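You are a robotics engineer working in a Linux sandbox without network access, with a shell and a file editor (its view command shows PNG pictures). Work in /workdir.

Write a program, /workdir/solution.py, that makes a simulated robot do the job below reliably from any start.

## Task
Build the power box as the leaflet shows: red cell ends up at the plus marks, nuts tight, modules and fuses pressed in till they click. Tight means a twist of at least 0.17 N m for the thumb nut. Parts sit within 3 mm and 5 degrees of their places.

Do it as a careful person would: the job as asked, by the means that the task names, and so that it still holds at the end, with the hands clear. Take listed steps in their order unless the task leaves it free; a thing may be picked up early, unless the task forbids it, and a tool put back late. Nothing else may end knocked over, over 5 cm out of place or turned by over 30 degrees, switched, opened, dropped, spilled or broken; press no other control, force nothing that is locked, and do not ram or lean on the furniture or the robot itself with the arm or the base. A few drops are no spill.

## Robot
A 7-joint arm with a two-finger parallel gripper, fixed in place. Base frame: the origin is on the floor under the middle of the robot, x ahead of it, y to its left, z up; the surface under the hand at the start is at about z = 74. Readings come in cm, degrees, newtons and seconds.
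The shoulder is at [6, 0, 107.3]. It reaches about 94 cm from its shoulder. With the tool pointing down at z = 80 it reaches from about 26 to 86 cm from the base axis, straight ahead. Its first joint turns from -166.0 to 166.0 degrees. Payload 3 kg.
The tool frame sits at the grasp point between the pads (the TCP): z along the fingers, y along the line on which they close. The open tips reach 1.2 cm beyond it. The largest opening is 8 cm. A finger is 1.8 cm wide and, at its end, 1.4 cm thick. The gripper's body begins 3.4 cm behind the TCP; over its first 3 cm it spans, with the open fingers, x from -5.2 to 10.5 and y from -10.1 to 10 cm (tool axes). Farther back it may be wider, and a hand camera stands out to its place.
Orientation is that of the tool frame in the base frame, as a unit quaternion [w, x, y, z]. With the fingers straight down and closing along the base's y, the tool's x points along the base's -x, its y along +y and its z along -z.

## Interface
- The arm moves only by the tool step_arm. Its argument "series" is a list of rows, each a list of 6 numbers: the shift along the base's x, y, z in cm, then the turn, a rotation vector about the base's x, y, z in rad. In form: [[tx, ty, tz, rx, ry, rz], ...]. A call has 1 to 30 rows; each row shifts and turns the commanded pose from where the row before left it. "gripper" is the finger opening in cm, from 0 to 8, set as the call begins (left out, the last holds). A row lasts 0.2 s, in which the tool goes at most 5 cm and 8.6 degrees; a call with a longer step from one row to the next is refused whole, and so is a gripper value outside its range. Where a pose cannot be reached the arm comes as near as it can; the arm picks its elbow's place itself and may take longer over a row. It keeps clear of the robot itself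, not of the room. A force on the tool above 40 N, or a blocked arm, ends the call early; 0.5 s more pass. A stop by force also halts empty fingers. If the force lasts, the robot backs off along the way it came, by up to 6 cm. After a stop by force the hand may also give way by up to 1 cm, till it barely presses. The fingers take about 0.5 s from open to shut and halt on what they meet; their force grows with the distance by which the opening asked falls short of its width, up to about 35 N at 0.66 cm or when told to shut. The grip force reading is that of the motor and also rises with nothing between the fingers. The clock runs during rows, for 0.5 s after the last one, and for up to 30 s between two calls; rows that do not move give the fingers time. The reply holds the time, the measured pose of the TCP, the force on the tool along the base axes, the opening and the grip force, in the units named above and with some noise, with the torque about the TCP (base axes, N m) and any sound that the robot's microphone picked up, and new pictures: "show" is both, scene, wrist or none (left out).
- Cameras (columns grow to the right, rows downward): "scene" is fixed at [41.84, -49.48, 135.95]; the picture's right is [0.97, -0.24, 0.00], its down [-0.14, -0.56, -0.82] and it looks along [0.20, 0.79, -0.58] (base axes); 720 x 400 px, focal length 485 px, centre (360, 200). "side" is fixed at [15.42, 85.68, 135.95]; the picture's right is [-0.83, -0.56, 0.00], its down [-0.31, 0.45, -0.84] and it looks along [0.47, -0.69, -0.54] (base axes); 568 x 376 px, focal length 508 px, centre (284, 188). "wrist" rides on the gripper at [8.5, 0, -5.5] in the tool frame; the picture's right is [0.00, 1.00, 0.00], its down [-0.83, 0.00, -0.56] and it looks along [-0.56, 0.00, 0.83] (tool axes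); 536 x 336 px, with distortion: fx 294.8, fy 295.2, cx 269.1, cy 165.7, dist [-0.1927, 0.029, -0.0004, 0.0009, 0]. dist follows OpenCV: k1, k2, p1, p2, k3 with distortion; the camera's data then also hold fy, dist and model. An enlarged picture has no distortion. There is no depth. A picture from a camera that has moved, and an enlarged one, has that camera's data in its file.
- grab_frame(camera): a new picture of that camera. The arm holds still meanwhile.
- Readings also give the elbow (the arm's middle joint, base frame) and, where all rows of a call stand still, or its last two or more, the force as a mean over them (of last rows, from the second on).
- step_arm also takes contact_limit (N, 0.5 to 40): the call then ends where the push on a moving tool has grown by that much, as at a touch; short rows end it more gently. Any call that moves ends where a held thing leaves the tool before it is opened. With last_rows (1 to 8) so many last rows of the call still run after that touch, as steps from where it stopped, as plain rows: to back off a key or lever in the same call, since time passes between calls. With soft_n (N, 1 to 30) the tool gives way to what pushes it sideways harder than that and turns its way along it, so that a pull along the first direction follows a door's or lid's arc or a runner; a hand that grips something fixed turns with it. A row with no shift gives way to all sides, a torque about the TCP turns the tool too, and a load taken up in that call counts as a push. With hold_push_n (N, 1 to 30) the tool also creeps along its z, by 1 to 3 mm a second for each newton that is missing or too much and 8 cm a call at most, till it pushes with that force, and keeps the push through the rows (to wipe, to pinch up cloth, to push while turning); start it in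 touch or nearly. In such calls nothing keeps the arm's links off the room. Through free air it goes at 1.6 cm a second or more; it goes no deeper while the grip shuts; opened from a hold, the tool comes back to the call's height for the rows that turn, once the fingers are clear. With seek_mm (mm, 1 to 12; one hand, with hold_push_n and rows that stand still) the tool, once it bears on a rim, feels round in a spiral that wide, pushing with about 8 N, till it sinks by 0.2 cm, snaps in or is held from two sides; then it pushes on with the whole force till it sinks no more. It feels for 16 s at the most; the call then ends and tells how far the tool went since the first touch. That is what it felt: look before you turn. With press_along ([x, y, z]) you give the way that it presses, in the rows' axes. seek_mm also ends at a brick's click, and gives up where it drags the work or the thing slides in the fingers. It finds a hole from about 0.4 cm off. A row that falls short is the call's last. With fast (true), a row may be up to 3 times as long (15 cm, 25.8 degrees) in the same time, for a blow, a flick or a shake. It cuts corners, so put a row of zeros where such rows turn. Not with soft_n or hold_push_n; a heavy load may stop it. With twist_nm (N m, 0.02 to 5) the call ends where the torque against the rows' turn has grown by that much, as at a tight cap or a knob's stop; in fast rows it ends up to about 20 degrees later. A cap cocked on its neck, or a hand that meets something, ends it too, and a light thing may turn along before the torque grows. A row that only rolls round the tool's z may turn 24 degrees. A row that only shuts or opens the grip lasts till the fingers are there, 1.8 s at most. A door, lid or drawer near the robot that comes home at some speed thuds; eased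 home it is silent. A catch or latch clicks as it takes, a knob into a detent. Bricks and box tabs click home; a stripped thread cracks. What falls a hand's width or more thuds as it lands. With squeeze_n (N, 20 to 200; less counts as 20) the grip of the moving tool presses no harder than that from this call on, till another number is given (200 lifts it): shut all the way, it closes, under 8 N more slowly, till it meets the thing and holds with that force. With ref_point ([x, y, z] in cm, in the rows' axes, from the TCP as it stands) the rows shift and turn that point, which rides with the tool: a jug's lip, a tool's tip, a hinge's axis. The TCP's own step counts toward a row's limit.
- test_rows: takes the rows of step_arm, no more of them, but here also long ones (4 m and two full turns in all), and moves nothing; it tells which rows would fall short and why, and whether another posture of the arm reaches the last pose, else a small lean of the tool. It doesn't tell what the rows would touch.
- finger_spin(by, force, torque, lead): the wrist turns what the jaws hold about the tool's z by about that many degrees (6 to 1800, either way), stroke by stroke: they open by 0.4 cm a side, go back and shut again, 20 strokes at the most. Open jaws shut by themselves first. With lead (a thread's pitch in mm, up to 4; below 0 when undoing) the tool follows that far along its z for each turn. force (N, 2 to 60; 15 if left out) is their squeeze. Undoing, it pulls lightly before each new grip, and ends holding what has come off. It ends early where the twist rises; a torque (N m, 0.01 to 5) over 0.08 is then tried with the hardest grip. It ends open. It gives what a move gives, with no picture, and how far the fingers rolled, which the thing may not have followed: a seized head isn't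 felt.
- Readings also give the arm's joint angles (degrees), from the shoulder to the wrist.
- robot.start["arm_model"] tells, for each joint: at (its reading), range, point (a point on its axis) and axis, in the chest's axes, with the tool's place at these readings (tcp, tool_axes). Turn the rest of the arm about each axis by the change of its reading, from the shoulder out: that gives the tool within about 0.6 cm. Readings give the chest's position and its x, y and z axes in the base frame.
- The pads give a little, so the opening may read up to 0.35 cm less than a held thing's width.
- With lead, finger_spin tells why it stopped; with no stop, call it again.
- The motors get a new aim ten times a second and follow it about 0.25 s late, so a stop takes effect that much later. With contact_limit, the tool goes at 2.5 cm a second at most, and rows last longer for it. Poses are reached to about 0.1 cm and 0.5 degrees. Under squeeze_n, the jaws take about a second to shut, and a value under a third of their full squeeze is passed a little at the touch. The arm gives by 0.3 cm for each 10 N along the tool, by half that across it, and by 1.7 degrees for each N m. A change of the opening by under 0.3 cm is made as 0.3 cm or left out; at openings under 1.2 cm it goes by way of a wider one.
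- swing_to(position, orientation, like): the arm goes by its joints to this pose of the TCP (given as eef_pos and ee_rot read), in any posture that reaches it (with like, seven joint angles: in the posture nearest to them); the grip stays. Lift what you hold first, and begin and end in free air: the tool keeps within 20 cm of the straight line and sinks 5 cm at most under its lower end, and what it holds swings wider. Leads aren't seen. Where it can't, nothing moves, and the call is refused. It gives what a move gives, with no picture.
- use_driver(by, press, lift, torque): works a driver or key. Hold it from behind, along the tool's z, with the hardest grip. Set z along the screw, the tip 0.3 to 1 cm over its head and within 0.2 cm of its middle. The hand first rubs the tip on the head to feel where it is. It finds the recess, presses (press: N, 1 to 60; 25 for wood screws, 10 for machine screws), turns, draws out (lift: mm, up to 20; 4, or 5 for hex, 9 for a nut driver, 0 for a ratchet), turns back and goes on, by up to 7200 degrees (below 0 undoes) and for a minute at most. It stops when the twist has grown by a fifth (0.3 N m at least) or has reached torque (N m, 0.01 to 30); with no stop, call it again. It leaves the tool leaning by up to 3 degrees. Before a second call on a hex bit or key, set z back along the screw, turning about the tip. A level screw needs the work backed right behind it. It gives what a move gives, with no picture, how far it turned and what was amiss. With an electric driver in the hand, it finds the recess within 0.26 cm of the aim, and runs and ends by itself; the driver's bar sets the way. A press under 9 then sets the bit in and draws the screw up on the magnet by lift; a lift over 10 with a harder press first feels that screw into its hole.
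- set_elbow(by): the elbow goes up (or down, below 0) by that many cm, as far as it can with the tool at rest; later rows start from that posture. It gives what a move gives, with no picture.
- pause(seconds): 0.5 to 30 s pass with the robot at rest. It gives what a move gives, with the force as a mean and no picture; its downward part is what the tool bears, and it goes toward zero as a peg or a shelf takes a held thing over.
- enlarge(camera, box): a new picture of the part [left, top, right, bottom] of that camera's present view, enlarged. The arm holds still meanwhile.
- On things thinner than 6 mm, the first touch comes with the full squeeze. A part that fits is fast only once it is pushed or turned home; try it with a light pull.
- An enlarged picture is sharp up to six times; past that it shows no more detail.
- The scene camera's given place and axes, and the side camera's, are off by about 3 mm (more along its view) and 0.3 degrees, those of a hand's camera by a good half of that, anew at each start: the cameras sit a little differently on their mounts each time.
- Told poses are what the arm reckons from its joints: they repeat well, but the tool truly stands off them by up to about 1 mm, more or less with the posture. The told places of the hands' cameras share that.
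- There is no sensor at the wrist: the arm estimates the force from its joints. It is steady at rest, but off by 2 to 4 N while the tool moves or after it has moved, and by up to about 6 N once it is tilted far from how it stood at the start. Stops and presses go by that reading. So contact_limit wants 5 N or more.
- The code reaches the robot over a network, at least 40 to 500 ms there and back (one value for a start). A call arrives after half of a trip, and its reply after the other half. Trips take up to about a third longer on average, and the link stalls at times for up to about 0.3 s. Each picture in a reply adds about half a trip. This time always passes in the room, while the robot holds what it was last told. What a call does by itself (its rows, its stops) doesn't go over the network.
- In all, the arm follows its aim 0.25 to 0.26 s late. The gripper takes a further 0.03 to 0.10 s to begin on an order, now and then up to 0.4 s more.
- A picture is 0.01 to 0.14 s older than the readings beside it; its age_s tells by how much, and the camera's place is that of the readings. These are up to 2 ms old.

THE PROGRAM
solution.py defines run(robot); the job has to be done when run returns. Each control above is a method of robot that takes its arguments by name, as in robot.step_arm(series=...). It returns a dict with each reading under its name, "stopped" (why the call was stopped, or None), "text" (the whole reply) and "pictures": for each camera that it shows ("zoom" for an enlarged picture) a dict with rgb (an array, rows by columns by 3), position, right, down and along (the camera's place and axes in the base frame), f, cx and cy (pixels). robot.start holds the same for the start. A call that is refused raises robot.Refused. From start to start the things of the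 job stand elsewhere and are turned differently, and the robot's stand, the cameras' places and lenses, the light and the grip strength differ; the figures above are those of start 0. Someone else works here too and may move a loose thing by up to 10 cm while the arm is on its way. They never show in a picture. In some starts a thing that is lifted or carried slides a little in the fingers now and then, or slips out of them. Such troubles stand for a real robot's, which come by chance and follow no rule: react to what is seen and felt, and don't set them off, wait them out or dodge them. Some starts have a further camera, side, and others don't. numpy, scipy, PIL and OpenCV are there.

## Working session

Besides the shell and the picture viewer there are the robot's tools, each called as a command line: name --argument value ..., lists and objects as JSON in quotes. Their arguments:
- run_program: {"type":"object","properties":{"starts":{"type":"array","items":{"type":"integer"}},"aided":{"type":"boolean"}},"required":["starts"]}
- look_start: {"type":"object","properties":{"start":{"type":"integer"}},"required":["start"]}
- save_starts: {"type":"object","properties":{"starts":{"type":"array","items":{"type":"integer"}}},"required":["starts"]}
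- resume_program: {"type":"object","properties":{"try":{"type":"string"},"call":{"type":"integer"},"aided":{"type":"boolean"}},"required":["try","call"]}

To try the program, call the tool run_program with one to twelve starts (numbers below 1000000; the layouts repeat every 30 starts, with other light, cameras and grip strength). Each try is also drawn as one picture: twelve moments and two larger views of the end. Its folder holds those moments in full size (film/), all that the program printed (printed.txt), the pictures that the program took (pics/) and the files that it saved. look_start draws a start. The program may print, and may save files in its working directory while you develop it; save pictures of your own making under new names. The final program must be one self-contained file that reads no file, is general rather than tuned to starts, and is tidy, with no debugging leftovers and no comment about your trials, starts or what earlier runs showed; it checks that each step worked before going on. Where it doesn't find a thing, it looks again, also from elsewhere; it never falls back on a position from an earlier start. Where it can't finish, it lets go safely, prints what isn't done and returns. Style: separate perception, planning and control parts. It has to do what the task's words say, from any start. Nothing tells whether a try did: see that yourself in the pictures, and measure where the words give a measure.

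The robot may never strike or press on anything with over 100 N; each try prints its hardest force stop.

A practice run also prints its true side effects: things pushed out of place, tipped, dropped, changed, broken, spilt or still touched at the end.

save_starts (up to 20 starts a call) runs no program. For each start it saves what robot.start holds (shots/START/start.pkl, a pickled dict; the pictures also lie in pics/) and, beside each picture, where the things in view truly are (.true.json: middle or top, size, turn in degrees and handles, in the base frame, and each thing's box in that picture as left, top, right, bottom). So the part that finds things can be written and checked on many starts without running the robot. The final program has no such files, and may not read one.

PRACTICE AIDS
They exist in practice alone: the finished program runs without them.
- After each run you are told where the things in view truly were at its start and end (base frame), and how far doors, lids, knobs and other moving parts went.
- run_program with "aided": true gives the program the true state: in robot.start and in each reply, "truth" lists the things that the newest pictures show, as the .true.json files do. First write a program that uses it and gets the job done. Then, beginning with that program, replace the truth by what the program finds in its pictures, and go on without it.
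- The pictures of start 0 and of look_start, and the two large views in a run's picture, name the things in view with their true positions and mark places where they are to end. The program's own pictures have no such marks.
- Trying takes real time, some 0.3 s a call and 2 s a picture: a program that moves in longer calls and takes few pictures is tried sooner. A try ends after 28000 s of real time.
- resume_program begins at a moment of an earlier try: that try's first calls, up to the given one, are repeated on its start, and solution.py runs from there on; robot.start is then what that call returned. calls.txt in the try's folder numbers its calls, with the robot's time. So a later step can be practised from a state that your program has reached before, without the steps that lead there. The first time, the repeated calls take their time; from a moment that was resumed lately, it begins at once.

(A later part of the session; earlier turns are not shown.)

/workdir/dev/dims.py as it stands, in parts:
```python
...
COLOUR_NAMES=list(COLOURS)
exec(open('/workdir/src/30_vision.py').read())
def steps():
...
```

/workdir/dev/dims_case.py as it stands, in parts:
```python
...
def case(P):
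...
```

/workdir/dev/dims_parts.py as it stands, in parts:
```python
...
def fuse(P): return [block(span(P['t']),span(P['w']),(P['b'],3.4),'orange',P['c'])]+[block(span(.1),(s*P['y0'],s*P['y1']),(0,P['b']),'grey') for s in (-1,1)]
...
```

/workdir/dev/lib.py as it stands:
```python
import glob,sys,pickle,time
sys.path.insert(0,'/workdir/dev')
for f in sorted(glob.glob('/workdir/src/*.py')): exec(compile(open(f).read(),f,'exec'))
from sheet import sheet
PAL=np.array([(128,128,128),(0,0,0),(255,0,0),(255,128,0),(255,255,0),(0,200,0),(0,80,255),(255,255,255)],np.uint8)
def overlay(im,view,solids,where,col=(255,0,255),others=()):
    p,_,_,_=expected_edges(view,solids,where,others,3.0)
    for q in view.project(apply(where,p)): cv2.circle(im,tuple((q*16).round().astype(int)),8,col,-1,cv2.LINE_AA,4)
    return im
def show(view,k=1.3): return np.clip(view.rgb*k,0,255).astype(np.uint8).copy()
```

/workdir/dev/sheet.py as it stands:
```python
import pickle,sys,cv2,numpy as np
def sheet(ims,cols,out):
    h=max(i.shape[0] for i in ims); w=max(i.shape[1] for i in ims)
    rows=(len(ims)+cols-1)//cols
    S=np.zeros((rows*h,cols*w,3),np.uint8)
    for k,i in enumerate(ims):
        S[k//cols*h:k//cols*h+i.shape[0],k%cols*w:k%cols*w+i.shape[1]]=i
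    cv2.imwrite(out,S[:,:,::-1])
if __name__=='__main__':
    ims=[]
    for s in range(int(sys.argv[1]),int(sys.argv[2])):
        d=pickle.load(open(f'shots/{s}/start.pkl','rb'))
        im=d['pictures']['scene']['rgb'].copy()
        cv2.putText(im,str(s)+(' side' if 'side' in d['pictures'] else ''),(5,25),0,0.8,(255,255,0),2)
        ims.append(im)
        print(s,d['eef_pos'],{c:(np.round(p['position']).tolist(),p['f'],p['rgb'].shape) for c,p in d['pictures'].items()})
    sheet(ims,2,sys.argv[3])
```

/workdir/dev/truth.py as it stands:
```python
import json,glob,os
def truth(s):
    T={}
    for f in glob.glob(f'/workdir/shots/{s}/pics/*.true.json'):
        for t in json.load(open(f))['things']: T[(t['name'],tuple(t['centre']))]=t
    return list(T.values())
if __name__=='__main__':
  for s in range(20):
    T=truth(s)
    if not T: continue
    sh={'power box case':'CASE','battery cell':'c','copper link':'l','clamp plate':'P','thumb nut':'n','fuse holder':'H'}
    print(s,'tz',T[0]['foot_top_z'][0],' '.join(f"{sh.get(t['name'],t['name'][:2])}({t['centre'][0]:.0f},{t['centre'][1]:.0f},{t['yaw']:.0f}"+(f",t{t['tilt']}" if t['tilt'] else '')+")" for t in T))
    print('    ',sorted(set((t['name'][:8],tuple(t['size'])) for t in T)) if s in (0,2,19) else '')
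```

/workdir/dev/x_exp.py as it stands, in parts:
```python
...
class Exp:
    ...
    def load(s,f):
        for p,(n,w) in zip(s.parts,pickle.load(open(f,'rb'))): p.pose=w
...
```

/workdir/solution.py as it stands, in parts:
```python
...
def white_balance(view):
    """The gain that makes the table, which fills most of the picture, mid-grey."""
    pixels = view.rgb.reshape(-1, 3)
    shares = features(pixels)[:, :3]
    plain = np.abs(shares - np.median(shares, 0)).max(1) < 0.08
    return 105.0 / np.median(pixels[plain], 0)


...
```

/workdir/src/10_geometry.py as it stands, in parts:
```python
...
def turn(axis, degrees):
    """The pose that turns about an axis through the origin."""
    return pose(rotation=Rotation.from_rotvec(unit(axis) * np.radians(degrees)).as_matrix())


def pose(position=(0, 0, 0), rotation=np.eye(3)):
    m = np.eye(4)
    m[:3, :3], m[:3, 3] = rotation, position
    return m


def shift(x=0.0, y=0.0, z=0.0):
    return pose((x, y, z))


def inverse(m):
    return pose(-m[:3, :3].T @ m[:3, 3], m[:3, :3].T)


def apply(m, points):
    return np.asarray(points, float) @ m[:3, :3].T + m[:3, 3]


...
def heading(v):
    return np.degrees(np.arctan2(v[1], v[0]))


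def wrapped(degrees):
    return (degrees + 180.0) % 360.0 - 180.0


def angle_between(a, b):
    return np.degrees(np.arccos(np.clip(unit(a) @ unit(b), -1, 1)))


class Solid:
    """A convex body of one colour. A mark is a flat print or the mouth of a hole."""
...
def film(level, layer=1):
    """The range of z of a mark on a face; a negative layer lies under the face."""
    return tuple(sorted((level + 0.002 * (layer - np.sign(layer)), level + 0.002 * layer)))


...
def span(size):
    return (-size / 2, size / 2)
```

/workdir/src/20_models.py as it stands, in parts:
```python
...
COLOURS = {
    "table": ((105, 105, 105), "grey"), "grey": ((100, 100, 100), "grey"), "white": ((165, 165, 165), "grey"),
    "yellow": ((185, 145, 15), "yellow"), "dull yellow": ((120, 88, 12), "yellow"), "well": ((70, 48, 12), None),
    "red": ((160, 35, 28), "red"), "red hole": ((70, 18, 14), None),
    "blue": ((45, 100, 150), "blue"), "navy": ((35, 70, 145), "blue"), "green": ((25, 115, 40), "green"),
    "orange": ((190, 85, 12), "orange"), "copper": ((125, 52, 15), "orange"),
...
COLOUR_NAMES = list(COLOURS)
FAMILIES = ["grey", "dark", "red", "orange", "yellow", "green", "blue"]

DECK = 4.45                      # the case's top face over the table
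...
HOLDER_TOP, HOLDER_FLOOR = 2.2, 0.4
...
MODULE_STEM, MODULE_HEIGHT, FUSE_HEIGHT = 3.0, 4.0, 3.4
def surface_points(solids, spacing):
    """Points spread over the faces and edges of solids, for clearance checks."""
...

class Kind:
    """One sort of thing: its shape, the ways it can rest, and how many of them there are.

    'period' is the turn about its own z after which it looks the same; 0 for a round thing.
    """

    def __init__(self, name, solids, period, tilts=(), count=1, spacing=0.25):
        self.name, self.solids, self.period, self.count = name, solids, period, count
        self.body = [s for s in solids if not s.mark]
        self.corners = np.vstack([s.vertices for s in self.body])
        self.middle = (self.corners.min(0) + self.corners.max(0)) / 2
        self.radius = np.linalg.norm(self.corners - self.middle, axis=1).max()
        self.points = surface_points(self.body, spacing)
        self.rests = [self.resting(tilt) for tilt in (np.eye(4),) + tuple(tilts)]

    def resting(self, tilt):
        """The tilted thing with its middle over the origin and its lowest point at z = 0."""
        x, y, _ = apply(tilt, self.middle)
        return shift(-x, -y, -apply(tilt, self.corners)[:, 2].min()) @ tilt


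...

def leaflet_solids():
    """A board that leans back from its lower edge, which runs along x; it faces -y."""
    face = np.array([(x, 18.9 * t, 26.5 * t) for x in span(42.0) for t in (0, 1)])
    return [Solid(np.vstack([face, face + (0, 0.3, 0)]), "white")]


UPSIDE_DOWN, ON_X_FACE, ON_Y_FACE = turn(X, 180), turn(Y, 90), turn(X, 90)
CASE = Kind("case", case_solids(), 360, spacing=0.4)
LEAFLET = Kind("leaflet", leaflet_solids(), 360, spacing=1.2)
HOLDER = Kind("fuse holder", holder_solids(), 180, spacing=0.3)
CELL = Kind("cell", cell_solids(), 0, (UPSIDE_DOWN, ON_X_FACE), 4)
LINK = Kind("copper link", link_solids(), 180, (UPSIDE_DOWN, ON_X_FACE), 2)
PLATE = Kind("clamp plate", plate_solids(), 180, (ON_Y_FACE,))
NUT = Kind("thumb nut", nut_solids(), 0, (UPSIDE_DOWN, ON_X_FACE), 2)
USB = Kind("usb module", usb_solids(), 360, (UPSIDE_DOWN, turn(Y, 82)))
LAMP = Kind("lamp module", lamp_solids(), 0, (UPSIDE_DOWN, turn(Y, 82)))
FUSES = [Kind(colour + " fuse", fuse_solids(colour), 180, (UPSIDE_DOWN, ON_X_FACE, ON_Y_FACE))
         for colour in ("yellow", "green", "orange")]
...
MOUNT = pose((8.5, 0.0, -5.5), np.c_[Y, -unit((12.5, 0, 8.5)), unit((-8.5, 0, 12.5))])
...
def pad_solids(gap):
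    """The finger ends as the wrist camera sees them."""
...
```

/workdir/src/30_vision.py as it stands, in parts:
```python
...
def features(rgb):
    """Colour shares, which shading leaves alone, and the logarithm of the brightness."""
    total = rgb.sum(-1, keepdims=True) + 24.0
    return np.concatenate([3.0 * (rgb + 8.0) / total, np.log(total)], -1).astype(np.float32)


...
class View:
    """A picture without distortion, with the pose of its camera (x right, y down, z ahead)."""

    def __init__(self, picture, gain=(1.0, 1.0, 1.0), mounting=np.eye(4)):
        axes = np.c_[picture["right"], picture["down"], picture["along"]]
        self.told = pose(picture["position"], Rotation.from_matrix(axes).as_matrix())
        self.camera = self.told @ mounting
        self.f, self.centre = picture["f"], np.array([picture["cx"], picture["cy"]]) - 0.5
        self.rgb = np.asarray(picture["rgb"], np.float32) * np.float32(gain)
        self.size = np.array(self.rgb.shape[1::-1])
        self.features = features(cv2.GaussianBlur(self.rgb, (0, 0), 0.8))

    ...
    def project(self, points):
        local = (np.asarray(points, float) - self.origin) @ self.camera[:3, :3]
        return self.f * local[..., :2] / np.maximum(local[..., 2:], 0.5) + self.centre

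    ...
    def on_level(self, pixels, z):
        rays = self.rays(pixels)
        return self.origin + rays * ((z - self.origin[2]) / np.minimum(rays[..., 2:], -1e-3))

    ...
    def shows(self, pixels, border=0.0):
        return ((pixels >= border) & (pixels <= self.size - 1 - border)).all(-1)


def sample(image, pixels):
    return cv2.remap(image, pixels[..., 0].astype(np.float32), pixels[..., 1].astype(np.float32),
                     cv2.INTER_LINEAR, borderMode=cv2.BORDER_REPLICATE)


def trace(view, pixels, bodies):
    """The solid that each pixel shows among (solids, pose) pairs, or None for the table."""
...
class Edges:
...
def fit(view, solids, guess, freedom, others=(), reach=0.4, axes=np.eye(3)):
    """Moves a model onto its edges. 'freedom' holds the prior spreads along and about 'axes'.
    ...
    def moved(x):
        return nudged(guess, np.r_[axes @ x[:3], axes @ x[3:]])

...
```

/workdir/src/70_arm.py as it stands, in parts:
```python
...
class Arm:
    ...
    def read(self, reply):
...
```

View /workdir/view/l.png

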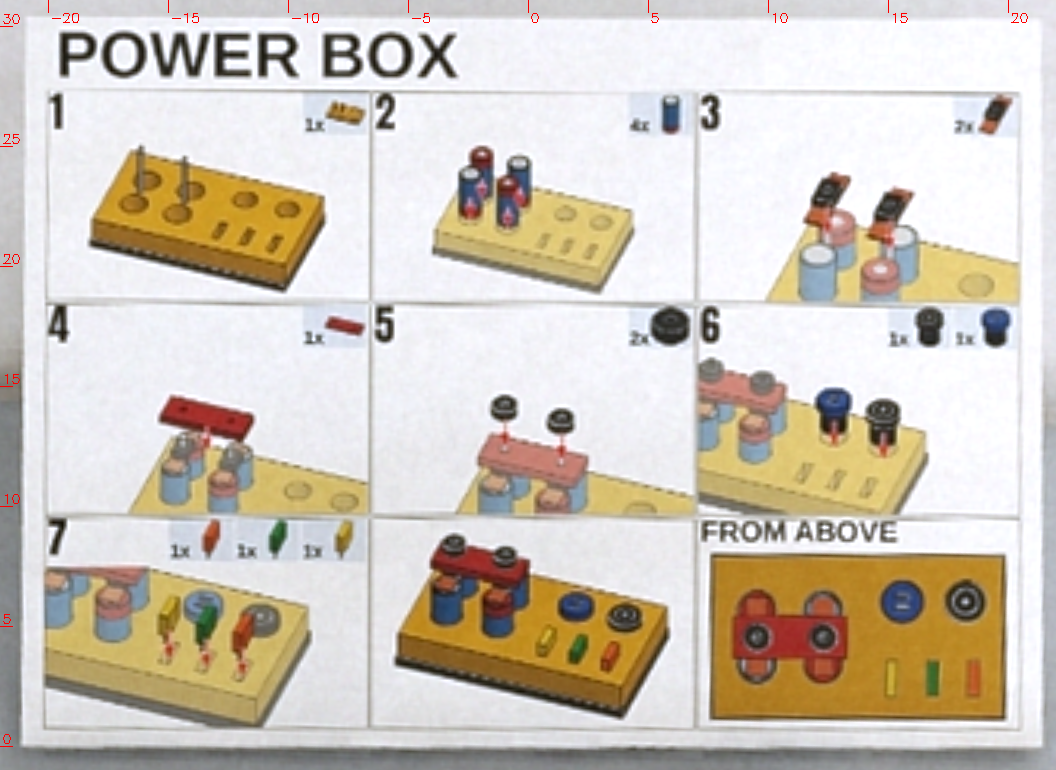

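```bash
cd /workdir && python3 - <<'E'
s=open('src/20_models.py').read()
s=s.replace('''    "yellow": ((185, 145, 15), "yellow"), "dull yellow": ((120, 88, 12), "yellow"), "well": ((70, 48, 12), None),
''','''    "yellow": ((185, 145, 15), "yellow"), "dull yellow": ((120, 88, 12), "yellow"),
    "pale yellow": ((145, 130, 80), "yellow"), "well": ((70, 48, 12), None),
''')
s=s.replace('''FAMILIES = ["grey", "dark", "red", "orange", "yellow", "green", "blue"]''','''FAMILIES = ["dark", "red", "orange", "yellow", "green", "blue", "grey", None]
VIVID = 6                        # the families before this index stand out from the table''')
s=s.replace('''class Kind:
''','''def skin_of(solids, spacing):
    """Points over a thing's outside, their normals (as long as their areas are large) and their families."""
    corners = np.vstack([s.vertices for s in solids])
    low, size = corners.min(0), np.ptp(corners, axis=0)
    counts = np.maximum(np.round(size / spacing), 2).astype(int)
    points, normals, families = [], [], []
    for axis, side in itertools.product(range(3), (-1, 1)):
        flat = np.where(np.arange(3) == axis, 1, counts)
        origin = low + size / 2 + side * 1e4 * np.eye(3)[axis]
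        rays = low + (np.indices(flat).reshape(3, -1).T + 0.5) * size / flat - origin
        entries = np.array([s.entry(origin, rays) for s in solids])
        for ray, entry, solid in zip(rays, entries.min(0), [solids[i] for i in entries.argmin(0)]):
            if np.isfinite(entry):
                points.append(origin + entry * ray)
                normal = solid.planes[np.argmax(solid.planes @ np.r_[points[-1], 1.0]), :3]
                normals.append(normal * abs(normal[axis]) * np.prod(size / flat) / size[axis])
                families.append(FAMILIES.index(COLOURS[solid.colour][1]))
    return np.array(points, np.float32), np.array(normals, np.float32), np.array(families)


class Kind:
''')
s=s.replace('''        self.points = surface_points(self.body, spacing)
''','''        self.points = surface_points(self.body, spacing)
        self.skin, self.normals, self.families = skin_of(solids, 0.23 * self.radius ** 0.68)
''')
a=s.index('def leaflet_solids'); b=s.index('UPSIDE_DOWN, ON_X')
s=s[:a]+'''def leaflet_solids():
    """A board that leans back from its lower edge, which runs along x; it faces -y."""
    drawings = [("dull yellow", [(7.7, 1.2), (19.8, 1.2), (19.8, 7.9), (7.7, 7.9)]),
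                ("dull yellow", [(-5.4, 3.8), (-4.2, 6.8), (0.3, 7.1), (5.8, 5.8), (5.8, 4.5), (4.0, 1.5)]),
                ("dull yellow", [(-18.2, 21.1), (-16.5, 24.8), (-8.5, 22.9), (-8.5, 21.8), (-10.2, 19.3)]),
                ("pale yellow", [(-20.1, 3.2), (-20.1, 4.8), (-15.0, 7.2), (-9.2, 5.6), (-9.2, 4.4), (-11.5, 0.9)]),
                ("pale yellow", [(7.1, 9.8), (7.1, 12.1), (11.6, 14.3), (16.5, 13.1), (16.5, 12.0), (15.3, 9.8)]),
                ("pale yellow", [(-3.8, 20.9), (-3.2, 22.5), (0.3, 23.1), (4.2, 22.2), (3.9, 20.7), (2.6, 19.3)])]

    def sheet(outline, z, colour, mark):
        return Solid(apply(turn(X, 60.4), [(x, y, level) for x, y in outline for level in z]), colour, mark)

    return ([sheet(list(itertools.product(span(42.0), (0.0, 30.1))), (-0.3, 0.0), "white", False)]
            + [sheet(outline, film(0.0), colour, True) for colour, outline in drawings])


'''+s[b:]
open('src/20_models.py','w').write(s)
E
cat > src/40_finding.py <<'E'

# ======================================================================================
# Perception: finding things by their colours and outlines
# ======================================================================================

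HUES = {"red": (-25.0, 12.0), "orange": (12.0, 35.0), "yellow": (35.0, 75.0), "green": (75.0, 175.0), "blue": (175.0, 270.0)}
KEY_FAMILIES = {CASE: "yellow", LEAFLET: "yellow", HOLDER: "dark", PLATE: "red", CELL: "blue", USB: "blue",
                LINK: "orange", LAMP: "dark", NUT: "dark", **{fuse: fuse.name.split()[0] for fuse in FUSES}}


def ramp(values, zero, one):
    return np.clip((values - zero) / (one - zero), 0.0, 1.0)


def white_balance(view):
    """The gain that makes the table, which fills most of the picture, mid-grey."""
    pixels = view.rgb.reshape(-1, 3)
    shares = features(pixels)[:, :3]
    plain = np.abs(shares - np.median(shares, 0)).max(1) < 0.08
    return 105.0 / np.median(pixels[plain], 0)


def memberships(rgb, scale):
    """How surely each pixel belongs to each vivid family, from 0 to 1; 'scale' is in pixels to the cm."""
    hue, _, value = cv2.split(cv2.cvtColor(rgb, cv2.COLOR_RGB2HSV))
    hue = np.where(hue > 300.0, hue - 360.0, hue)
    vivid = ramp((value - rgb.min(2)) / (0.2 * value + 9.0), 0.7, 1.3)
    grey = (rgb.mean(2) * (1 - vivid)).astype(np.float32)
    wide = int(9.0 * scale) | 1
    table = cv2.blur(cv2.morphologyEx(cv2.blur(grey, (3, 3)), cv2.MORPH_CLOSE, np.ones((wide, wide), np.uint8)), (wide // 2, wide // 2))
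    dark = (1 - vivid) * ramp(rgb.mean(2) / np.maximum(table, 70.0), 0.72, 0.48)
    tints = [vivid * ramp(hue, low - 3, low + 3) * ramp(hue, high + 3, high - 3) for low, high in HUES.values()]
    return np.stack([dark] + tints, -1).astype(np.float32)


class Evidence:
    """The colours of a picture that the things known so far do not explain."""

    def __init__(self, view, table):
        self.view, self.table = view, table
        scale = view.scale(view.on_level(view.size / 2, table))
        size = np.round(view.size * min(1.0, 9.0 / scale)).astype(int)
        self.shrink = size / view.size
        small = cv2.resize(view.rgb, tuple(size), interpolation=cv2.INTER_AREA)
        self.members = memberships(cv2.GaussianBlur(small, (0, 0), 0.6), scale * self.shrink[0])
        self.masks = {}

    def pixels(self, points):
        return (self.view.project(points) + 0.5) * self.shrink - 0.5

    def explained_by(self, solids, where):
        """How far each pixel is accounted for by one body. Things of many colours account for any."""
        key = (id(solids), where.tobytes())
        if key not in self.masks:
            taken = np.zeros(self.members.shape[:2], np.float32)
            for solid in solids:
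                corners = apply(where, solid.vertices)
                outline = cv2.convexHull(np.clip(self.pixels(corners) * 8, -1e5, 1e5).astype(np.int32))
                mask = np.zeros(taken.shape, np.uint8)
                cv2.fillConvexPoly(mask, outline, 1, shift=3)
                rim = self.view.scale(corners.mean(0)) * self.shrink[0] * (3.0 if solids is LEAFLET.solids else 0.4)
                cv2.polylines(mask, [outline], True, 1, int(np.clip(rim, 2, 60)), shift=3)
                family = FAMILIES.index(COLOURS[solid.colour][1])
                if family < VIVID:
                    taken = np.maximum(taken, mask * np.minimum(3 * self.members[..., family], 1))
                elif solid.colour != "grey":
                    taken = np.maximum(taken, mask)
            self.masks[key] = (taken, solids)
        return self.masks[key][0]

    def discount(self, bodies):
        """Sets what each family gains at each pixel, given the bodies that are known."""
        taken = np.zeros(self.members.shape[:2], np.float32)
        for solids, where in bodies:
            taken = np.maximum(taken, self.explained_by(solids, where))
        self.free = np.pad(1 - taken, 1)
        plain = -0.5 * self.members.sum(-1, keepdims=True)
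        gains = np.concatenate([2 * self.members - 1, plain, 0 * plain], -1)
        self.gains = np.pad(gains, ((1, 1), (1, 1), (0, 0))) * self.free[..., None]

    def rate(self, kind, poses):
        """For each pose: the area that matches less that which does not, the area open to view, and the whole."""
        poses = np.asarray(poses, np.float32)
        points = kind.skin @ poses[:, :3, :3].transpose(0, 2, 1) + poses[:, None, :3, 3]
        sight = np.einsum("mi,mij->mj", self.view.origin - points.mean(1), poses[:, :3, :3])
        areas = np.maximum(sight @ kind.normals.T, 0) / np.linalg.norm(sight, axis=1, keepdims=True)
        column, row = np.clip(self.pixels(points) + 1.5, 0, np.array(self.free.shape[::-1]) - 1).astype(int).transpose(2, 0, 1)
        vivid = areas * (kind.families < VIVID)
        return (areas * self.gains[row, column, kind.families]).sum(1), (vivid * self.free[row, column]).sum(1), vivid.sum(1)

    def match(self, kind, where):
        """How well the colours match where the thing is open to view (up to 1), and the share that is."""
        score, open_area, whole = [v[0] for v in self.rate(kind, [where])]
        return score / max(open_area, 0.1 * whole), open_area / whole

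    def anchors(self):
        """The middles of unexplained patches of colour, the widest first: (width, family, pixel)."""
        found = []
        for family in range(VIVID):
            depth = cv2.distanceTransform((self.gains[..., family] > 0.1).astype(np.uint8), cv2.DIST_L2, 5)
            depth = cv2.GaussianBlur(depth, (0, 0), 0.8)
            peaks = (depth >= cv2.dilate(depth, np.ones((9, 9), np.uint8))) & (depth > 1.2)
            for row, column in np.argwhere(peaks):
                pixel = (np.array([column, row]) - 0.5) / self.shrink - 0.5
                spot = self.view.on_level(pixel, self.table + 1.0)
                width = 2 * depth[row, column] / (self.view.scale(spot) * self.shrink[0])
                if width > 0.6 and 28.0 < spot[0] and np.linalg.norm(spot[:2]) < 125.0:
                    found.append((width, FAMILIES[family], pixel))
        return sorted(found, key=lambda anchor: -anchor[0])

    def unexplained(self, family, pixel):
        column, row = ((pixel + 0.5) * self.shrink + 1.0).astype(int)
        return self.gains[row, column, FAMILIES.index(family)] > 0.1

    def guesses(self, kind, rest, level, pixel):
        """Poses of a resting thing that put its key colour on a pixel; one for each likely heading."""
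        turning = 360 if abs(rest[2, 2]) < 0.9 else kind.period if kind is not USB else 0
        step = float(np.clip(40.0 / kind.radius, 5.0, 15.0))
        keys = kind.skin[kind.families == FAMILIES.index(KEY_FAMILIES[kind])]
        normals = kind.normals[kind.families == FAMILIES.index(KEY_FAMILIES[kind])]
        ray, best = self.view.rays(pixel), []
        for yaw in np.arange(0.0, max(turning, 1.0), step):
            start = shift(z=level) @ turn(Z, yaw) @ rest
            facing = apply(start, keys[normals @ start[:3, :3].T @ ray < 0])
            facing = facing[::max(1, len(facing) // int(12 + 3 * kind.radius))]
            if len(facing):
                poses = np.repeat(start[None], len(facing), 0)
                poses[:, :3, 3] += self.view.origin + np.outer((facing[:, 2] - self.view.origin[2]) / ray[2], ray) - facing
                scores = self.rate(kind, poses)[0]
                best.append((scores.max(), yaw, poses[scores.argmax()]))
        chosen = []
        for score, yaw, where in sorted(best, key=lambda guess: -guess[0]):
            if score > 0 and len(chosen) < 4 and all(abs(wrapped(yaw - other)) > 50 for other, _ in chosen):
                chosen.append((yaw, where))
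        return [self.climb(kind, where, step if turning else 0.0) for _, where in chosen]

    def climb(self, kind, where, angle):
        """Slides and turns a pose to the best match nearby: (score, pose)."""
        moves = np.array(list(itertools.product((0, -1, 1), (0, -1, 1), (0, -1, 1) if angle else (0,))))
        size, middle = 1.0, apply(where, kind.middle)
        for _ in range(12):
            poses = np.repeat(where[None], len(moves), 0)
            poses[:, :3, 3] -= middle
            poses[:, :3] = Rotation.from_euler("z", 0.5 * size * angle * moves[:, 2:], degrees=True).as_matrix() @ poses[:, :3]
            poses[:, :3, 3] += middle + np.c_[moves[:, :2], np.zeros(len(moves))] * size * (0.2 + 0.05 * kind.radius)
            scores = self.rate(kind, poses)[0]
            where, size = poses[scores.argmax()], size * (0.5 if scores.argmax() == 0 else 1.0)
            middle = apply(where, kind.middle)
            if size < 0.3:
                break
        return scores.max(), where


def blade_evidence(view, where, others):
    """Whether a fuse's bare blades lie where the pose has them: from about -0.4 to 1."""
    outline = [(y, z) for y in (0.36, 1.16) for z in np.linspace(0.1, 1.0, 7)] + [(y, 0.0) for y in np.linspace(0.4, 1.1, 6)]
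    points = apply(where, [(0.0, side * y, z) for side in (-1, 1) for y, z in outline])
    pixels = view.project(points)
    bare = (trace(view, pixels, [(FUSES[0].body[-1:], where)] + list(others))[0] < 0) & view.shows(pixels, 3)
    grain = max(0.8, 0.05 * view.scale(points[0]))
    bright = cv2.GaussianBlur(view.features[..., 3], (0, 0), grain)
    slope = cv2.dilate(np.hypot(*np.gradient(bright)).astype(np.float32) * grain, np.ones((3, 3), np.uint8))
    return np.sum(bare * (np.minimum(sample(slope, pixels[None])[0] / 0.05, 1.4) - 0.4)) / len(points)


def sockets_matched(view, where):
    """The USB module's pose, turned about its axis till its sockets match the picture best."""
    grid = np.mgrid[-0.9:0.9:37j, -0.9:0.9:37j].reshape(2, -1).T
    points, shade = np.c_[grid, np.full(len(grid), MODULE_HEIGHT)], np.full(len(grid), 0.5)
    for solid in USB.solids[2:]:
        shade[((grid >= solid.low[:2]) & (grid <= solid.high[:2])).all(1)] = 1.5 if solid.colour == "white" else 0.0
    poses = [where @ turn(Z, yaw) for yaw in range(0, 360, 4)]
    seen = sample(view.rgb.mean(2), view.project([apply(p, points) for p in poses]))
    return poses[np.argmax(seen @ (shade - shade.mean()))]
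E
cat > src/45_scene.py <<'E'


# ======================================================================================
# Perception: what is known of the scene
# ======================================================================================

class Part:
    """A thing with its pose. 'seat' is its pose in the case's frame once it is built in."""

    def __init__(self, kind, where):
        self.kind, self.pose, self.seat, self.sharpness = kind, where, None, 0.0

    @property
    def body(self):
        return self.kind.solids, self.pose

    @property
    def middle(self):
        return apply(self.pose, self.kind.middle)

    @property
    def upright(self):
        return self.pose[2, 2] > 0.9

    def surroundings(self, factor):
        """The corners of a box that is larger than the part by a factor."""
        return self.middle + factor * (apply(self.pose, self.kind.corners) - self.middle)


def settled(view, kind, where, others, reach=0.4):
    """A resting thing's pose fitted to its edges, and their support."""
    turning = 8.0 if kind.period or abs(where[2, 2]) < 0.9 else 1e-3
    if kind is USB and where[2, 2] > 0.9:
        where = sockets_matched(view, fit(view, USB.body, where, (0.5, 0.5, 1e-3, 1e-3, 1e-3, 1e-3), others, reach)[0])
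    return fit(view, kind.solids, where, (0.6, 0.6, 1e-3, 1e-3, 1e-3, turning), others, reach)


class Scene:
    """The things on the table, kept up to date from the pictures."""

    def __init__(self, table):
        self.table, self.parts, self.case = table, [], Part(CASE, np.eye(4))

    def of(self, kind):
        return [part for part in self.parts if part.kind is kind]

    def loose(self, kind):
        return [part for part in self.of(kind) if part.seat is None]

    def missing(self):
        return [kind for kind in KEY_FAMILIES if len(self.of(kind)) < kind.count]

    def place_case(self, where):
        self.case.pose = where
        for part in self.parts:
            if part.seat is not None:
                part.pose = where @ part.seat

    def build_in(self, part):
        part.seat = inverse(self.case.pose) @ part.pose

    def bodies(self, view, but=None):
        """The bodies that may show in a view, with the fingers."""
        bodies = [view.fingers]
        for part in self.parts:
            pixels = view.project(apply(part.pose, part.kind.corners))
            if part is not but and (pixels.max(0) > 0).all() and (pixels.min(0) < view.size).all():
                bodies.append(part.body)
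        return bodies

    def grounds(self, kind, rest):
        """The levels on which a thing may rest, each with a test of whether a point lies over it."""
        def over(part, margin):
            half = part.kind.corners.max(0)[:2] + margin
            return lambda point: (np.abs(apply(inverse(part.pose), point)[:2]) < half).all()

        bases = [] if kind in (CASE, LEAFLET) else self.of(CASE) + self.of(HOLDER) * (kind is not HOLDER)
        levels = [(0.0, lambda point: not any(over(base, 0.0)(point) for base in bases))]
        for base in bases * (kind is not HOLDER):
            in_slot = kind in FUSES and rest[2, 2] > 0.9
            levels.append((DECK if base.kind is CASE else HOLDER_FLOOR if in_slot else HOLDER_TOP, over(base, 0.0)))
        return [(self.table + height, test) for height, test in levels]

    def identify(self, evidence, width, family, pixel):
        """The thing that best accounts for a patch of colour, or None."""
        view, guesses = evidence.view, []
        for kind in KEY_FAMILIES:
            if KEY_FAMILIES[kind] == family and width < 1.6 * kind.radius and not (kind.radius > 10 and self.of(kind)):
                for rest in kind.rests:
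                    for level, holds in self.grounds(kind, rest):
                        if level == self.table or holds(view.on_level(pixel, level + 2.0)) or holds(view.on_level(pixel, level)):
                            guesses += [(score, kind, where) for score, where in evidence.guesses(kind, rest, level, pixel)
                                        if holds(apply(where, kind.middle))]
        guesses.sort(key=lambda guess: -guess[0])
        others, rated = self.bodies(view), []
        for score, kind, where in guesses[:8]:
            quality, share = evidence.match(kind, where)
            if score > 0.75 * guesses[0][0] and quality > 0.3 and share > (0.55 if kind.radius < 10 else 0.25):
                where, support = settled(view, kind, where, others, 0.3 + 0.04 * kind.radius)
                blades = 0.25 * blade_evidence(view, where, others) if kind in FUSES else 0.0
                worth = evidence.rate(kind, [where])[0][0] / guesses[0][0] + support + blades
                if support > (0.45 if kind is not LEAFLET else 0.15):
                    rated.append((worth, len(rated), Part(kind, where)))
                self.log.append((kind.name, where, score, quality, share, support, blades, worth))
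        return max(rated)[2] if rated else None

    def confirm(self, evidence, part):
        """Checks a known thing against a picture and refines its pose. None where too little of it shows."""
        view, others = evidence.view, self.bodies(evidence.view, part)
        evidence.discount(others)
        quality, share = evidence.match(part.kind, part.pose)
        if share < (0.7 if part.kind.radius < 10 else 0.25):
            return None
        sharpness = view.scale(part.middle) * share
        if quality > 0.0 and (sharpness > min(0.8 * part.sharpness, 12.0) or quality < 0.5):
            where, support = settled(view, part.kind, part.pose, others)
            self.log.append(('confirm ' + part.kind.name, where, 0, quality, share, support, 0, 0))
            if support > (0.55 if part.kind is not LEAFLET else 0.15) and evidence.match(part.kind, where)[0] > 0.4:
                part.pose, part.sharpness = where, sharpness
                return True
            return False if sharpness > 0.8 * part.sharpness or quality < 0.5 else None
        return quality > 0.0

    def update(self, view, doubted=None):
        """Takes in a picture: drops what is no longer in its place and adds what is new."""
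        evidence, seen = Evidence(view, self.table), []
        self.log = []
        for part in [p for p in self.parts if p.seat is None]:
            there = False if part is doubted else self.confirm(evidence, part)
            if there:
                seen.append(part)
            elif there is not None:
                self.parts.remove(part)
            self.place_case(self.case.pose)
        evidence.discount(self.bodies(view))
        for width, family, pixel in evidence.anchors()[:60]:
            part = self.identify(evidence, width, family, pixel) if evidence.unexplained(family, pixel) else None
            if part and self.admit(part, seen):
                part.sharpness = view.scale(part.middle) * evidence.match(part.kind, part.pose)[1]
                evidence.discount(self.bodies(view))

    def admit(self, part, seen):
        """Adds a newly seen thing; where that is one too many, it is the nearest of its kind, moved."""
        if part.kind is CASE:
            self.case.sharpness, where, part = 0.0, part.pose, self.case
            self.place_case(where)
        if len(self.of(part.kind)) >= part.kind.count:
            unseen = [p for p in self.loose(part.kind) if p not in seen]
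            if not unseen:
                return False
            self.parts.remove(min(unseen, key=lambda p: np.linalg.norm(p.middle - part.middle)))
        self.parts.append(part)
        seen.append(part)
        return True
E
python3 - <<'E'
s=open('/workdir/src/30_vision.py').read()
s=s.replace('''    def __init__(self, picture, gain=(1.0, 1.0, 1.0), mounting=np.eye(4)):''','''    def __init__(self, picture, gap, gain=(1.0, 1.0, 1.0), mounting=np.eye(4)):''')
s=s.replace('''        self.camera = self.told @ mounting
''','''        self.camera = self.told @ mounting
        self.fingers = (pad_solids(gap), self.told @ inverse(MOUNT))
''')
open('/workdir/src/30_vision.py','w').write(s)
E
cat > dev/t_det.py <<'E'
exec(open('/workdir/dev/lib.py').read())
from truth import truth
KN={'power box case':CASE,'battery cell':CELL,'copper link':LINK,'clamp plate':PLATE,'thumb nut':NUT,'usb module':USB,'lamp module':LAMP,'fuse holder':HOLDER,**{f.name:f for f in FUSES}}
def draw(view,scene):
    im=show(view)
    for p in scene.parts: overlay(im,view,p.kind.solids,p.pose,others=scene.bodies(view,p))
    return im
def compare(scene,T):
    out=[]
    for t in T:
        k=KN.get(t['name'])
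        if not k: continue
        c=[p for p in scene.of(k)]
        if not c: out.append('MISS '+k.name); continue
        p=min(c,key=lambda p:np.linalg.norm(p.middle-t['centre'])); d=np.linalg.norm(p.middle-t['centre']); tilt=angle_between(p.pose[:3,2],Z)
        dy=wrapped(heading(p.pose[:3,0])-t['yaw']) if tilt<5 and k.period else 0
        if k.period==180: dy=wrapped(2*dy)/2
        if d>0.4 or abs(tilt-t['tilt'])>10 or abs(dy)>4: out.append(f"BAD {k.name} d{d:.2f} tilt {tilt:.0f}/{t['tilt']} dy {dy:.0f}")
    return out
if __name__=='__main__':
  for S in map(int,sys.argv[1].split(',')):
    o,T=pickle.load(open(f'runs/010_start{S}/survey.pkl','rb')); T=truth(S) or T
    gain=white_balance(View(o[6][0],8)); sc=Scene(74.0); ims=[]
    for i in (6,0,1,2,3,4,5):
        v=View(o[i][0],o[i][1],gain); t=time.time(); sc.update(v)
        print(S,i,round(time.time()-t,1),'missing',[k.name for k in sc.missing()],[x for x in compare(sc,T) if 'BAD' in x] if i in(6,5) else '')
        if len(sys.argv)>2:
            for l in sc.log: print('     ',l[0],l[1][:3,3].round(1),round(l[1][2,2]),np.round(l[2:],2))
        ims.append(draw(v,sc))
    sheet(ims,3,f'view/d{S}.png')
E
python3 dev/t_det.py 0 v | head -150
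```

```text
0 6 9.4 missing ['leaflet', 'copper link'] ['BAD cell d0.45 tilt 180/180 dy 0', 'BAD cell d0.54 tilt 90/90 dy 0', 'BAD cell d0.51 tilt 180/180 dy 0', 'BAD yellow fuse d1.88 tilt 180/0 dy 0', 'BAD green fuse d0.48 tilt 90/90 dy 0', 'BAD orange fuse d0.41 tilt 90/90 dy 0', 'BAD usb module d0.42 tilt 0/0 dy -3', 'BAD lamp module d63.15 tilt 82/0 dy 0']
      case [65.5 19.3 74. ] 1 [284.27   0.94   1.     1.     0.     2.01]
      case [65.5 19.3 74. ] 1 [271.33   0.9    1.     0.56   0.     1.49]
      fuse holder [55.9 -4.8 74. ] 1 [28.94  0.48  1.    0.75  0.    1.62]
      cell [69.4 51.4 75.6] 0 [20.14  0.84  1.    0.92  0.    1.83]
      cell [69.4 51.7 75.6] 0 [19.15  0.8   1.    0.88  0.    1.75]
      cell [69.4 51.6 75.6] 0 [18.91  0.79  1.    0.93  0.    1.79]
      fuse holder [ 97.5 -52.7  74. ] 1 [16.37  0.38  1.    0.29  0.    1.11]
      lamp module [ 97.  -52.8  78. ] -1 [15.4   0.98  1.    0.56  0.    1.48]
      lamp module [ 95.9 -50.7  75.4] 0 [15.17  0.99  1.    0.4   0.    1.27]
      lamp module [ 95.5 -51.3  75.4] 0 [15.14  0.98  1.    0.47  0.    1.28]
      lamp module [ 96.4 -51.   75.4] 0 [15.11  0.98  1.    0.67  0.    1.52]
      fuse holder [ 97.5 -52.8  74. ] 1 [14.81  0.35  1.    0.29  0.    1.16]
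      lamp module [ 96.1 -51.5  74. ] 1 [13.3   0.93  1.    0.42  0.    1.2 ]
      clamp plate [50.1 11.8 74. ] 1 [34.2   1.    1.    0.97  0.    1.94]
      clamp plate [50.1 11.8 74. ] 1 [33.57  0.98  1.    0.97  0.    1.94]
      yellow fuse [112.1  -3.9  74.4] 0 [6.78 0.98 1.   0.17 0.2  1.17]
      yellow fuse [115.3  -5.3  77.4] -1 [6.76 0.97 1.   0.25 0.13 1.28]
      yellow fuse [115.2  -5.3  77.4] -1 [6.71 0.96 1.   0.17 0.14 1.21]
      yellow fuse [115.7  -3.7  77.4] -1 [6.7  0.96 1.   0.25 0.16 1.29]
      yellow fuse [113.1  -2.6  74.5] 0 [6.37 0.93 1.   0.08 0.14 1.13]
      yellow fuse [112.7  -4.9  74. ] 1 [5.94 0.99 1.   0.08 0.19 1.14]
      yellow fuse [112.6  -4.9  74. ] 1 [5.93 0.99 1.   0.08 0.19 1.14]
      yellow fuse [113.5  -0.7  75.4] 0 [5.88 0.93 1.   0.08 0.19 1.13]
      cell [73.7 36.3 75.6] 0 [19.62  0.84  1.    1.    0.    1.91]
      cell [73.7 36.2 75.6] 0 [19.04  0.82  1.    1.    0.    1.89]
      cell [73.1 45.2 81. ] -1 [9.48 0.57 1.   1.   0.   2.  ]
      cell [62.1 41.4 81. ] -1 [8.82 0.58 1.   1.   0.   1.81]
      yellow fuse [89.1 17.2 74.4] 0 [6.35 0.89 1.   0.17 0.25 1.4 ]
      yellow fuse [90.1 16.5 74.4] 0 [6.28 0.88 1.   0.25 0.25 1.48]
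      yellow fuse [91.5 17.6 77.4] -1 [5.99 0.93 1.   0.08 0.17 1.18]
      yellow fuse [91.4 17.2 77.4] -1 [5.98 0.93 1.   0.17 0.17 1.27]
      yellow fuse [91.9 18.5 77.4] -1 [5.84 0.91 1.   0.17 0.17 1.12]
      yellow fuse [93.9 16.9 74.5] 0 [5.69 0.87 1.   0.17 0.25 1.31]
      yellow fuse [93.1 20.4 74.4] 0 [5.63 0.86 1.   0.25 0.25 1.33]
      yellow fuse [89.9 19.7 75.5] 0 [4.8  0.92 1.   0.33 0.25 1.28]
      yellow fuse [115.3  25.8  74.4] 0 [6.29 0.92 1.   0.   0.22 1.22]
      yellow fuse [117.2  26.3  77.4] -1 [6.27 0.89 1.   0.   0.22 1.14]
      yellow fuse [117.1  26.2  77.4] -1 [6.26 0.89 1.   0.   0.22 1.16]
      yellow fuse [115.8  27.5  74.5] 0 [6.22 0.9  1.   0.08 0.22 1.25]
      yellow fuse [116.6  24.9  77.4] -1 [6.17 0.89 1.   0.   0.22 1.13]
      yellow fuse [116.5  24.6  74.5] 0 [6.1  0.89 1.   0.08 0.15 1.19]
      yellow fuse [115.9  25.8  74. ] 1 [5.59 0.92 1.   0.   0.22 1.03]
      yellow fuse [115.9  26.8  74. ] 1 [5.5  0.92 1.   0.08 0.22 1.05]
      orange fuse [65.3  1.3 74.4] 0 [6.63 0.99 1.   0.83 0.19 2.01]
      orange fuse [64.9 -3.5 74.4] 0 [6.31 0.98 1.   0.92 0.17 2.02]
      orange fuse [62.4 -0.7 74.4] 0 [ 5.47  0.85  1.    0.5  -0.01  1.07]
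      orange fuse [67.9 -0.8 74.4] 0 [5.27 0.82 1.   0.42 0.09 1.07]
      orange fuse [65.2 -1.3 77.4] -1 [5.06 0.96 1.   0.17 0.   0.91]
      orange fuse [65.1 -1.3 77.4] -1 [5.05 0.96 1.   0.17 0.   0.93]
      orange fuse [65.1 -0.7 77.4] -1 [5.02 0.96 1.   0.25 0.   0.99]
      lamp module [68.9 56.4 75.4] 0 [2.92 0.31 0.71 0.5  0.   1.3 ]
      yellow fuse [96.8 32.5 74.5] 0 [6.62 0.94 1.   0.33 0.23 1.44]
      yellow fuse [96.8 32.7 74.5] 0 [6.59 0.93 1.   0.33 0.22 1.42]
      yellow fuse [98.3 31.6 77.4] -1 [6.24 0.93 1.   0.25 0.2  1.3 ]
      yellow fuse [98.4 31.6 77.4] -1 [6.19 0.93 1.   0.25 0.2  1.35]
      yellow fuse [98.3 31.6 77.4] -1 [6.18 0.91 1.   0.25 0.2  1.37]
      yellow fuse [101.4  32.   74.5] 0 [6.01 0.96 1.   0.33 0.15 1.35]
      yellow fuse [97.4 30.7 74. ] 1 [5.56 0.98 1.   0.25 0.16 1.22]
      yellow fuse [97.4 30.7 74. ] 1 [5.56 0.98 1.   0.25 0.16 1.23]
      thumb nut [50.3 34.4 75.7] -1 [5.59 0.94 1.   0.83 0.   1.79]
      thumb nut [50.5 34.2 74. ] 1 [5.53 0.93 1.   0.92 0.   1.87]
      thumb nut [50.2 34.9 75.2] 0 [5.42 0.96 1.   0.58 0.   1.51]
      thumb nut [51.3 33.5 75.2] 0 [5.32 0.95 1.   0.67 0.   1.53]
      thumb nut [51.1 33.3 75.2] 0 [5.28 0.94 1.   0.58 0.   1.5 ]
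      thumb nut [50.3 33.2 75.2] 0 [5.16 0.94 1.   0.75 0.   1.67]
      lamp module [ 82.9 -48.4  75.4] 0 [7.79 0.49 1.   0.47 0.   1.46]
      lamp module [ 82.6 -48.4  75.4] 0 [7.78 0.5  1.   0.5  0.   1.43]
      lamp module [ 82.2 -50.1  78. ] -1 [6.01 0.38 1.   0.44 0.   1.11]
      lamp module [ 82.4 -52.5  75.4] 0 [5.87 0.44 1.   0.43 0.   0.99]
      lamp module [ 82.7 -48.3  75.4] 0 [7.86 0.5  1.   0.67 0.   1.62]
      lamp module [ 82.7 -48.4  75.4] 0 [7.85 0.5  1.   0.5  0.   1.45]
      lamp module [ 82.7 -48.5  75.4] 0 [7.56 0.48 1.   0.5  0.   1.44]
      lamp module [ 82.2 -51.4  78. ] -1 [6.38 0.41 0.99 0.31 0.   0.99]
      thumb nut [51.3 23.1 74. ] 1 [4.26 0.75 1.   0.83 0.   1.83]
      thumb nut [51.2 23.2 75.7] -1 [4.17 0.73 1.   0.83 0.   1.82]
      thumb nut [51.5 22.1 75.2] 0 [4.04 0.78 1.   0.58 0.   1.49]
      thumb nut [51.3 24.1 75.2] 0 [3.88 0.76 1.   0.58 0.   1.43]
      thumb nut [52.6 22.6 75.2] 0 [3.88 0.76 1.   0.58 0.   1.31]
      thumb nut [50.3 23.  75.2] 0 [3.79 0.77 1.   0.42 0.   1.24]
      green fuse [74.9 -9.3 74.4] 0 [5.45 0.83 1.   0.75 0.1  1.85]
      green fuse [71.  -6.7 74.4] 0 [5.4  0.77 1.   0.92 0.21 2.12]
      green fuse [73.  -7.7 77.4] -1 [4.97 0.83 1.   0.42 0.12 1.44]
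      green fuse [72.9 -7.6 77.4] -1 [4.95 0.83 1.   0.42 0.12 1.43]
      green fuse [72.9 -7.6 77.4] -1 [4.92 0.83 1.   0.42 0.12 1.44]
      green fuse [ 74.3 -10.   74.4] 0 [4.57 0.72 1.   0.58 0.11 1.52]
      green fuse [74.2 -5.2 75.4] 0 [4.27 0.97 1.   0.5  0.2  1.42]
      green fuse [74.4 -5.3 75.4] 0 [4.26 0.97 1.   0.58 0.19 1.47]
      yellow fuse [89.1 18.4 74.4] 0 [6.36 0.89 1.   0.17 0.25 1.4 ]
      yellow fuse [91.1 18.1 77.4] -1 [5.75 0.9  1.   0.   0.17 1.07]
      yellow fuse [93.7 16.7 74.4] 0 [5.7  0.88 1.   0.08 0.25 1.21]
      yellow fuse [90.6 20.3 77.4] -1 [4.85 0.78 1.   0.17 0.16 1.04]
      yellow fuse [87.9 28.7 74.4] 0 [6.18 0.87 1.   0.   0.24 1.15]
      yellow fuse [89.4 30.3 77.4] -1 [5.81 0.88 1.   0.08 0.17 1.1 ]
      yellow fuse [89.7 29.4 77.4] -1 [5.78 0.89 1.   0.25 0.17 1.18]
      yellow fuse [89.2 29.9 77.4] -1 [5.78 0.88 1.   0.   0.16 1.06]
      yellow fuse [91.8 31.5 74.4] 0 [5.42 0.84 1.   0.08 0.25 1.19]
      yellow fuse [89.9 28.  74.4] 0 [5.17 0.78 1.   0.17 0.2  1.03]
      yellow fuse [90.8 32.  74.4] 0 [5.11 0.79 1.   0.25 0.24 1.12]
      yellow fuse [88.6 28.2 75.4] 0 [4.92 0.91 1.   0.25 0.21 1.12]
      thumb nut [110.4  13.9  75.2] 0 [3.77 0.68 1.   0.5  0.   1.45]
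      thumb nut [110.7  12.9  75.2] 0 [3.66 0.61 1.   0.42 0.   1.31]
      thumb nut [110.3  13.3  74. ] 1 [3.58 0.6  1.   0.33 0.   1.18]
      thumb nut [109.7  12.4  75.2] 0 [3.56 0.68 1.   0.33 0.   1.22]
      thumb nut [108.6  13.2  75.2] 0 [3.51 0.59 1.   0.33 0.   0.92]
      thumb nut [110.7  13.3  75.7] -1 [3.17 0.53 1.   0.33 0.   0.98]
      thumb nut [49.9 41.7 75.2] 0 [4.19 0.88 1.   0.42 0.   1.42]
      thumb nut [51.2 43.  75.2] 0 [4.11 0.79 1.   0.33 0.   1.23]
      thumb nut [49.8 43.5 75.2] 0 [4.11 0.71 1.   0.42 0.   0.8 ]
      thumb nut [50.6 42.3 74. ] 1 [3.94 0.65 1.   0.5  0.   1.43]
      thumb nut [50.4 42.6 75.7] -1 [3.94 0.65 1.   0.33 0.   1.21]
      thumb nut [49.4 42.4 75.2] 0 [3.73 0.75 1.   0.33 0.   1.12]
      yellow fuse [94.7 13.6 74.4] 0 [5.94 0.91 1.   0.33 0.18 1.48]
      yellow fuse [94.4 13.2 74.4] 0 [5.89 0.9  1.   0.33 0.22 1.41]
      yellow fuse [90.1 14.9 74.5] 0 [5.78 0.81 1.   0.33 0.25 1.56]
      yellow fuse [92.3 14.1 77.4] -1 [5.75 0.89 1.   0.33 0.17 1.38]
      yellow fuse [92.2 14.  77.4] -1 [5.73 0.9  1.   0.25 0.17 1.28]
      yellow fuse [90.7 13.5 74.5] 0 [5.11 0.72 1.   0.25 0.25 1.32]
      yellow fuse [91.  13.4 77.4] -1 [4.72 0.82 1.   0.33 0.11 1.09]
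      yellow fuse [90.8 11.4 75.4] 0 [4.61 0.89 1.   0.33 0.16 1.12]
      usb module [80.5 -3.7 74. ] 1 [6.62 0.48 1.   0.83 0.   1.84]
      yellow fuse [55.9 -4.7 79.6] -1 [5.17 0.93 0.97 0.58 0.   1.54]
      yellow fuse [55.9 -4.6 79.6] -1 [5.16 0.93 0.97 0.67 0.   1.62]
      yellow fuse [56.  -4.7 79.6] -1 [5.14 0.94 0.96 0.58 0.   1.53]
      yellow fuse [56.5 -2.3 76.6] 0 [5.08 0.99 0.74 0.31 0.   1.13]
      yellow fuse [55.2 -7.5 76.7] 0 [5.05 0.99 0.79 0.25 0.   1.14]
      yellow fuse [57.7 -3.7 76.7] 0 [4.94 0.99 0.72 0.33 0.   1.18]
      yellow fuse [54.4 -7.  76.6] 0 [4.79 1.   0.74 0.23 0.   1.06]
      yellow fuse [55.9 -4.9 74.4] 1 [4.03 0.93 1.   0.58 0.   1.34]
0 0 0.5 missing ['leaflet', 'copper link'] 
      confirm case [65.4 19.  74. ] 1 [0.   0.91 0.42 0.86 0.   0.  ]
      confirm cell [62. 41. 81.] -1 [0.   0.09 1.   1.   0.   0.  ]
      confirm thumb nut [50.4 34.  74. ] 1 [0.   0.97 1.   1.   0.   0.  ]
      confirm thumb nut [51.1 23.  74. ] 1 [0.  0.9 1.  1.  0.  0. ]
      thumb nut [50.6 42.3 75.7] -1 [4.62 0.93 1.   0.53 0.   1.43]
      thumb nut [50.7 42.  74. ] 1 [4.57 0.92 1.   0.53 0.   1.43]
      thumb nut [51.6 42.7 75.2] 0 [4.25 0.99 1.   0.53 0.   1.37]
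      thumb nut [50.  42.1 75.2] 0 [4.23 0.99 1.   0.44 0.   1.3 ]
      thumb nut [50.1 42.3 75.2] 0 [4.   0.89 1.   0.5  0.   1.17]
      thumb nut [50.6 41.8 75.2] 0 [3.93 0.89 1.   0.69 0.   1.31]
      copper link [50.5 42.1 74. ] 1 [10.39  0.92  1.    0.88  0.    1.73]
0 1 1.9 missing [] 
      confirm case [65.3 19.2 74. ] 1 [0.   1.   0.26 0.86 0.   0.  ]
      confirm cell [69.5 51.  75.6] 0 [0.   0.46 1.   0.87 0.   0.  ]
      confirm cell [73.6 36.1 75.6] 0 [0.   0.61 1.   0.98 0.   0.  ]
      confirm cell [73.1 44.8 81. ] -1 [0.   0.34 1.   1.   0.   0.  ]
      confirm cell [62.  41.2 81. ] -1 [0.   0.08 1.   0.96 0.   0.  ]
      lamp module [94.  39.4 75.4] 0 [8.7  0.56 1.   0.39 0.   1.38]
      lamp module [93.9 39.5 75.4] 0 [8.61 0.55 1.   0.39 0.   1.35]
      lamp module [97.7 39.7 78. ] -1 [6.93 0.54 0.82 0.21 0.   1.01]Exception ignored on flushing sys.stdout:
BrokenPipeError: [Errno 32] Broken pipe
```

```bash
cd /workdir && cat > /tmp/a.py <<'E'
exec(open('/workdir/dev/lib.py').read())
C=np.array([(0,0,0),(255,0,0),(255,128,0),(255,255,0),(0,200,0),(0,80,255)],np.float32)
ims=[]
for S,idx in ((0,(1,2,5)),(8,(1,5,4))):
  o,T=pickle.load(open(f'runs/010_start{S}/survey.pkl','rb'))
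  gain=white_balance(View(o[6][0],8))
  for i in idx:
    v=View(o[i][0],8,gain); e=Evidence(v,74.)
    m=e.members; im=m@C+(1-m.sum(-1,keepdims=True)).clip(0,1)*200
    ims+=[show(v),cv2.resize(im.clip(0,255).astype(np.uint8),tuple(v.size))]
sheet(ims[0:6:2]+ims[1:6:2]+ims[6::2]+ims[7::2],3,'view/s.png')
print([(k.name,len(k.skin),np.bincount(k.families,minlength=8).tolist()) for k in KEY_FAMILIES])
E
python3 /tmp/a.py
```

```text
[('case', 492, [205, 0, 0, 229, 0, 0, 0, 58]), ('leaflet', 806, [0, 0, 0, 76, 0, 0, 730, 0]), ('fuse holder', 288, [288, 0, 0, 0, 0, 0, 0, 0]), ('clamp plate', 216, [0, 212, 0, 0, 0, 0, 0, 4]), ('cell', 352, [0, 68, 0, 0, 0, 264, 20, 0]), ('usb module', 336, [206, 0, 0, 0, 0, 128, 2, 0]), ('copper link', 108, [54, 0, 52, 0, 0, 0, 0, 2]), ('lamp module', 336, [324, 0, 0, 0, 0, 0, 12, 0]), ('thumb nut', 280, [280, 0, 0, 0, 0, 0, 0, 0]), ('yellow fuse', 160, [0, 0, 0, 136, 0, 0, 24, 0]), ('green fuse', 160, [0, 0, 0, 0, 136, 0, 24, 0]), ('orange fuse', 160, [0, 0, 136, 0, 0, 0, 24, 0])]
```

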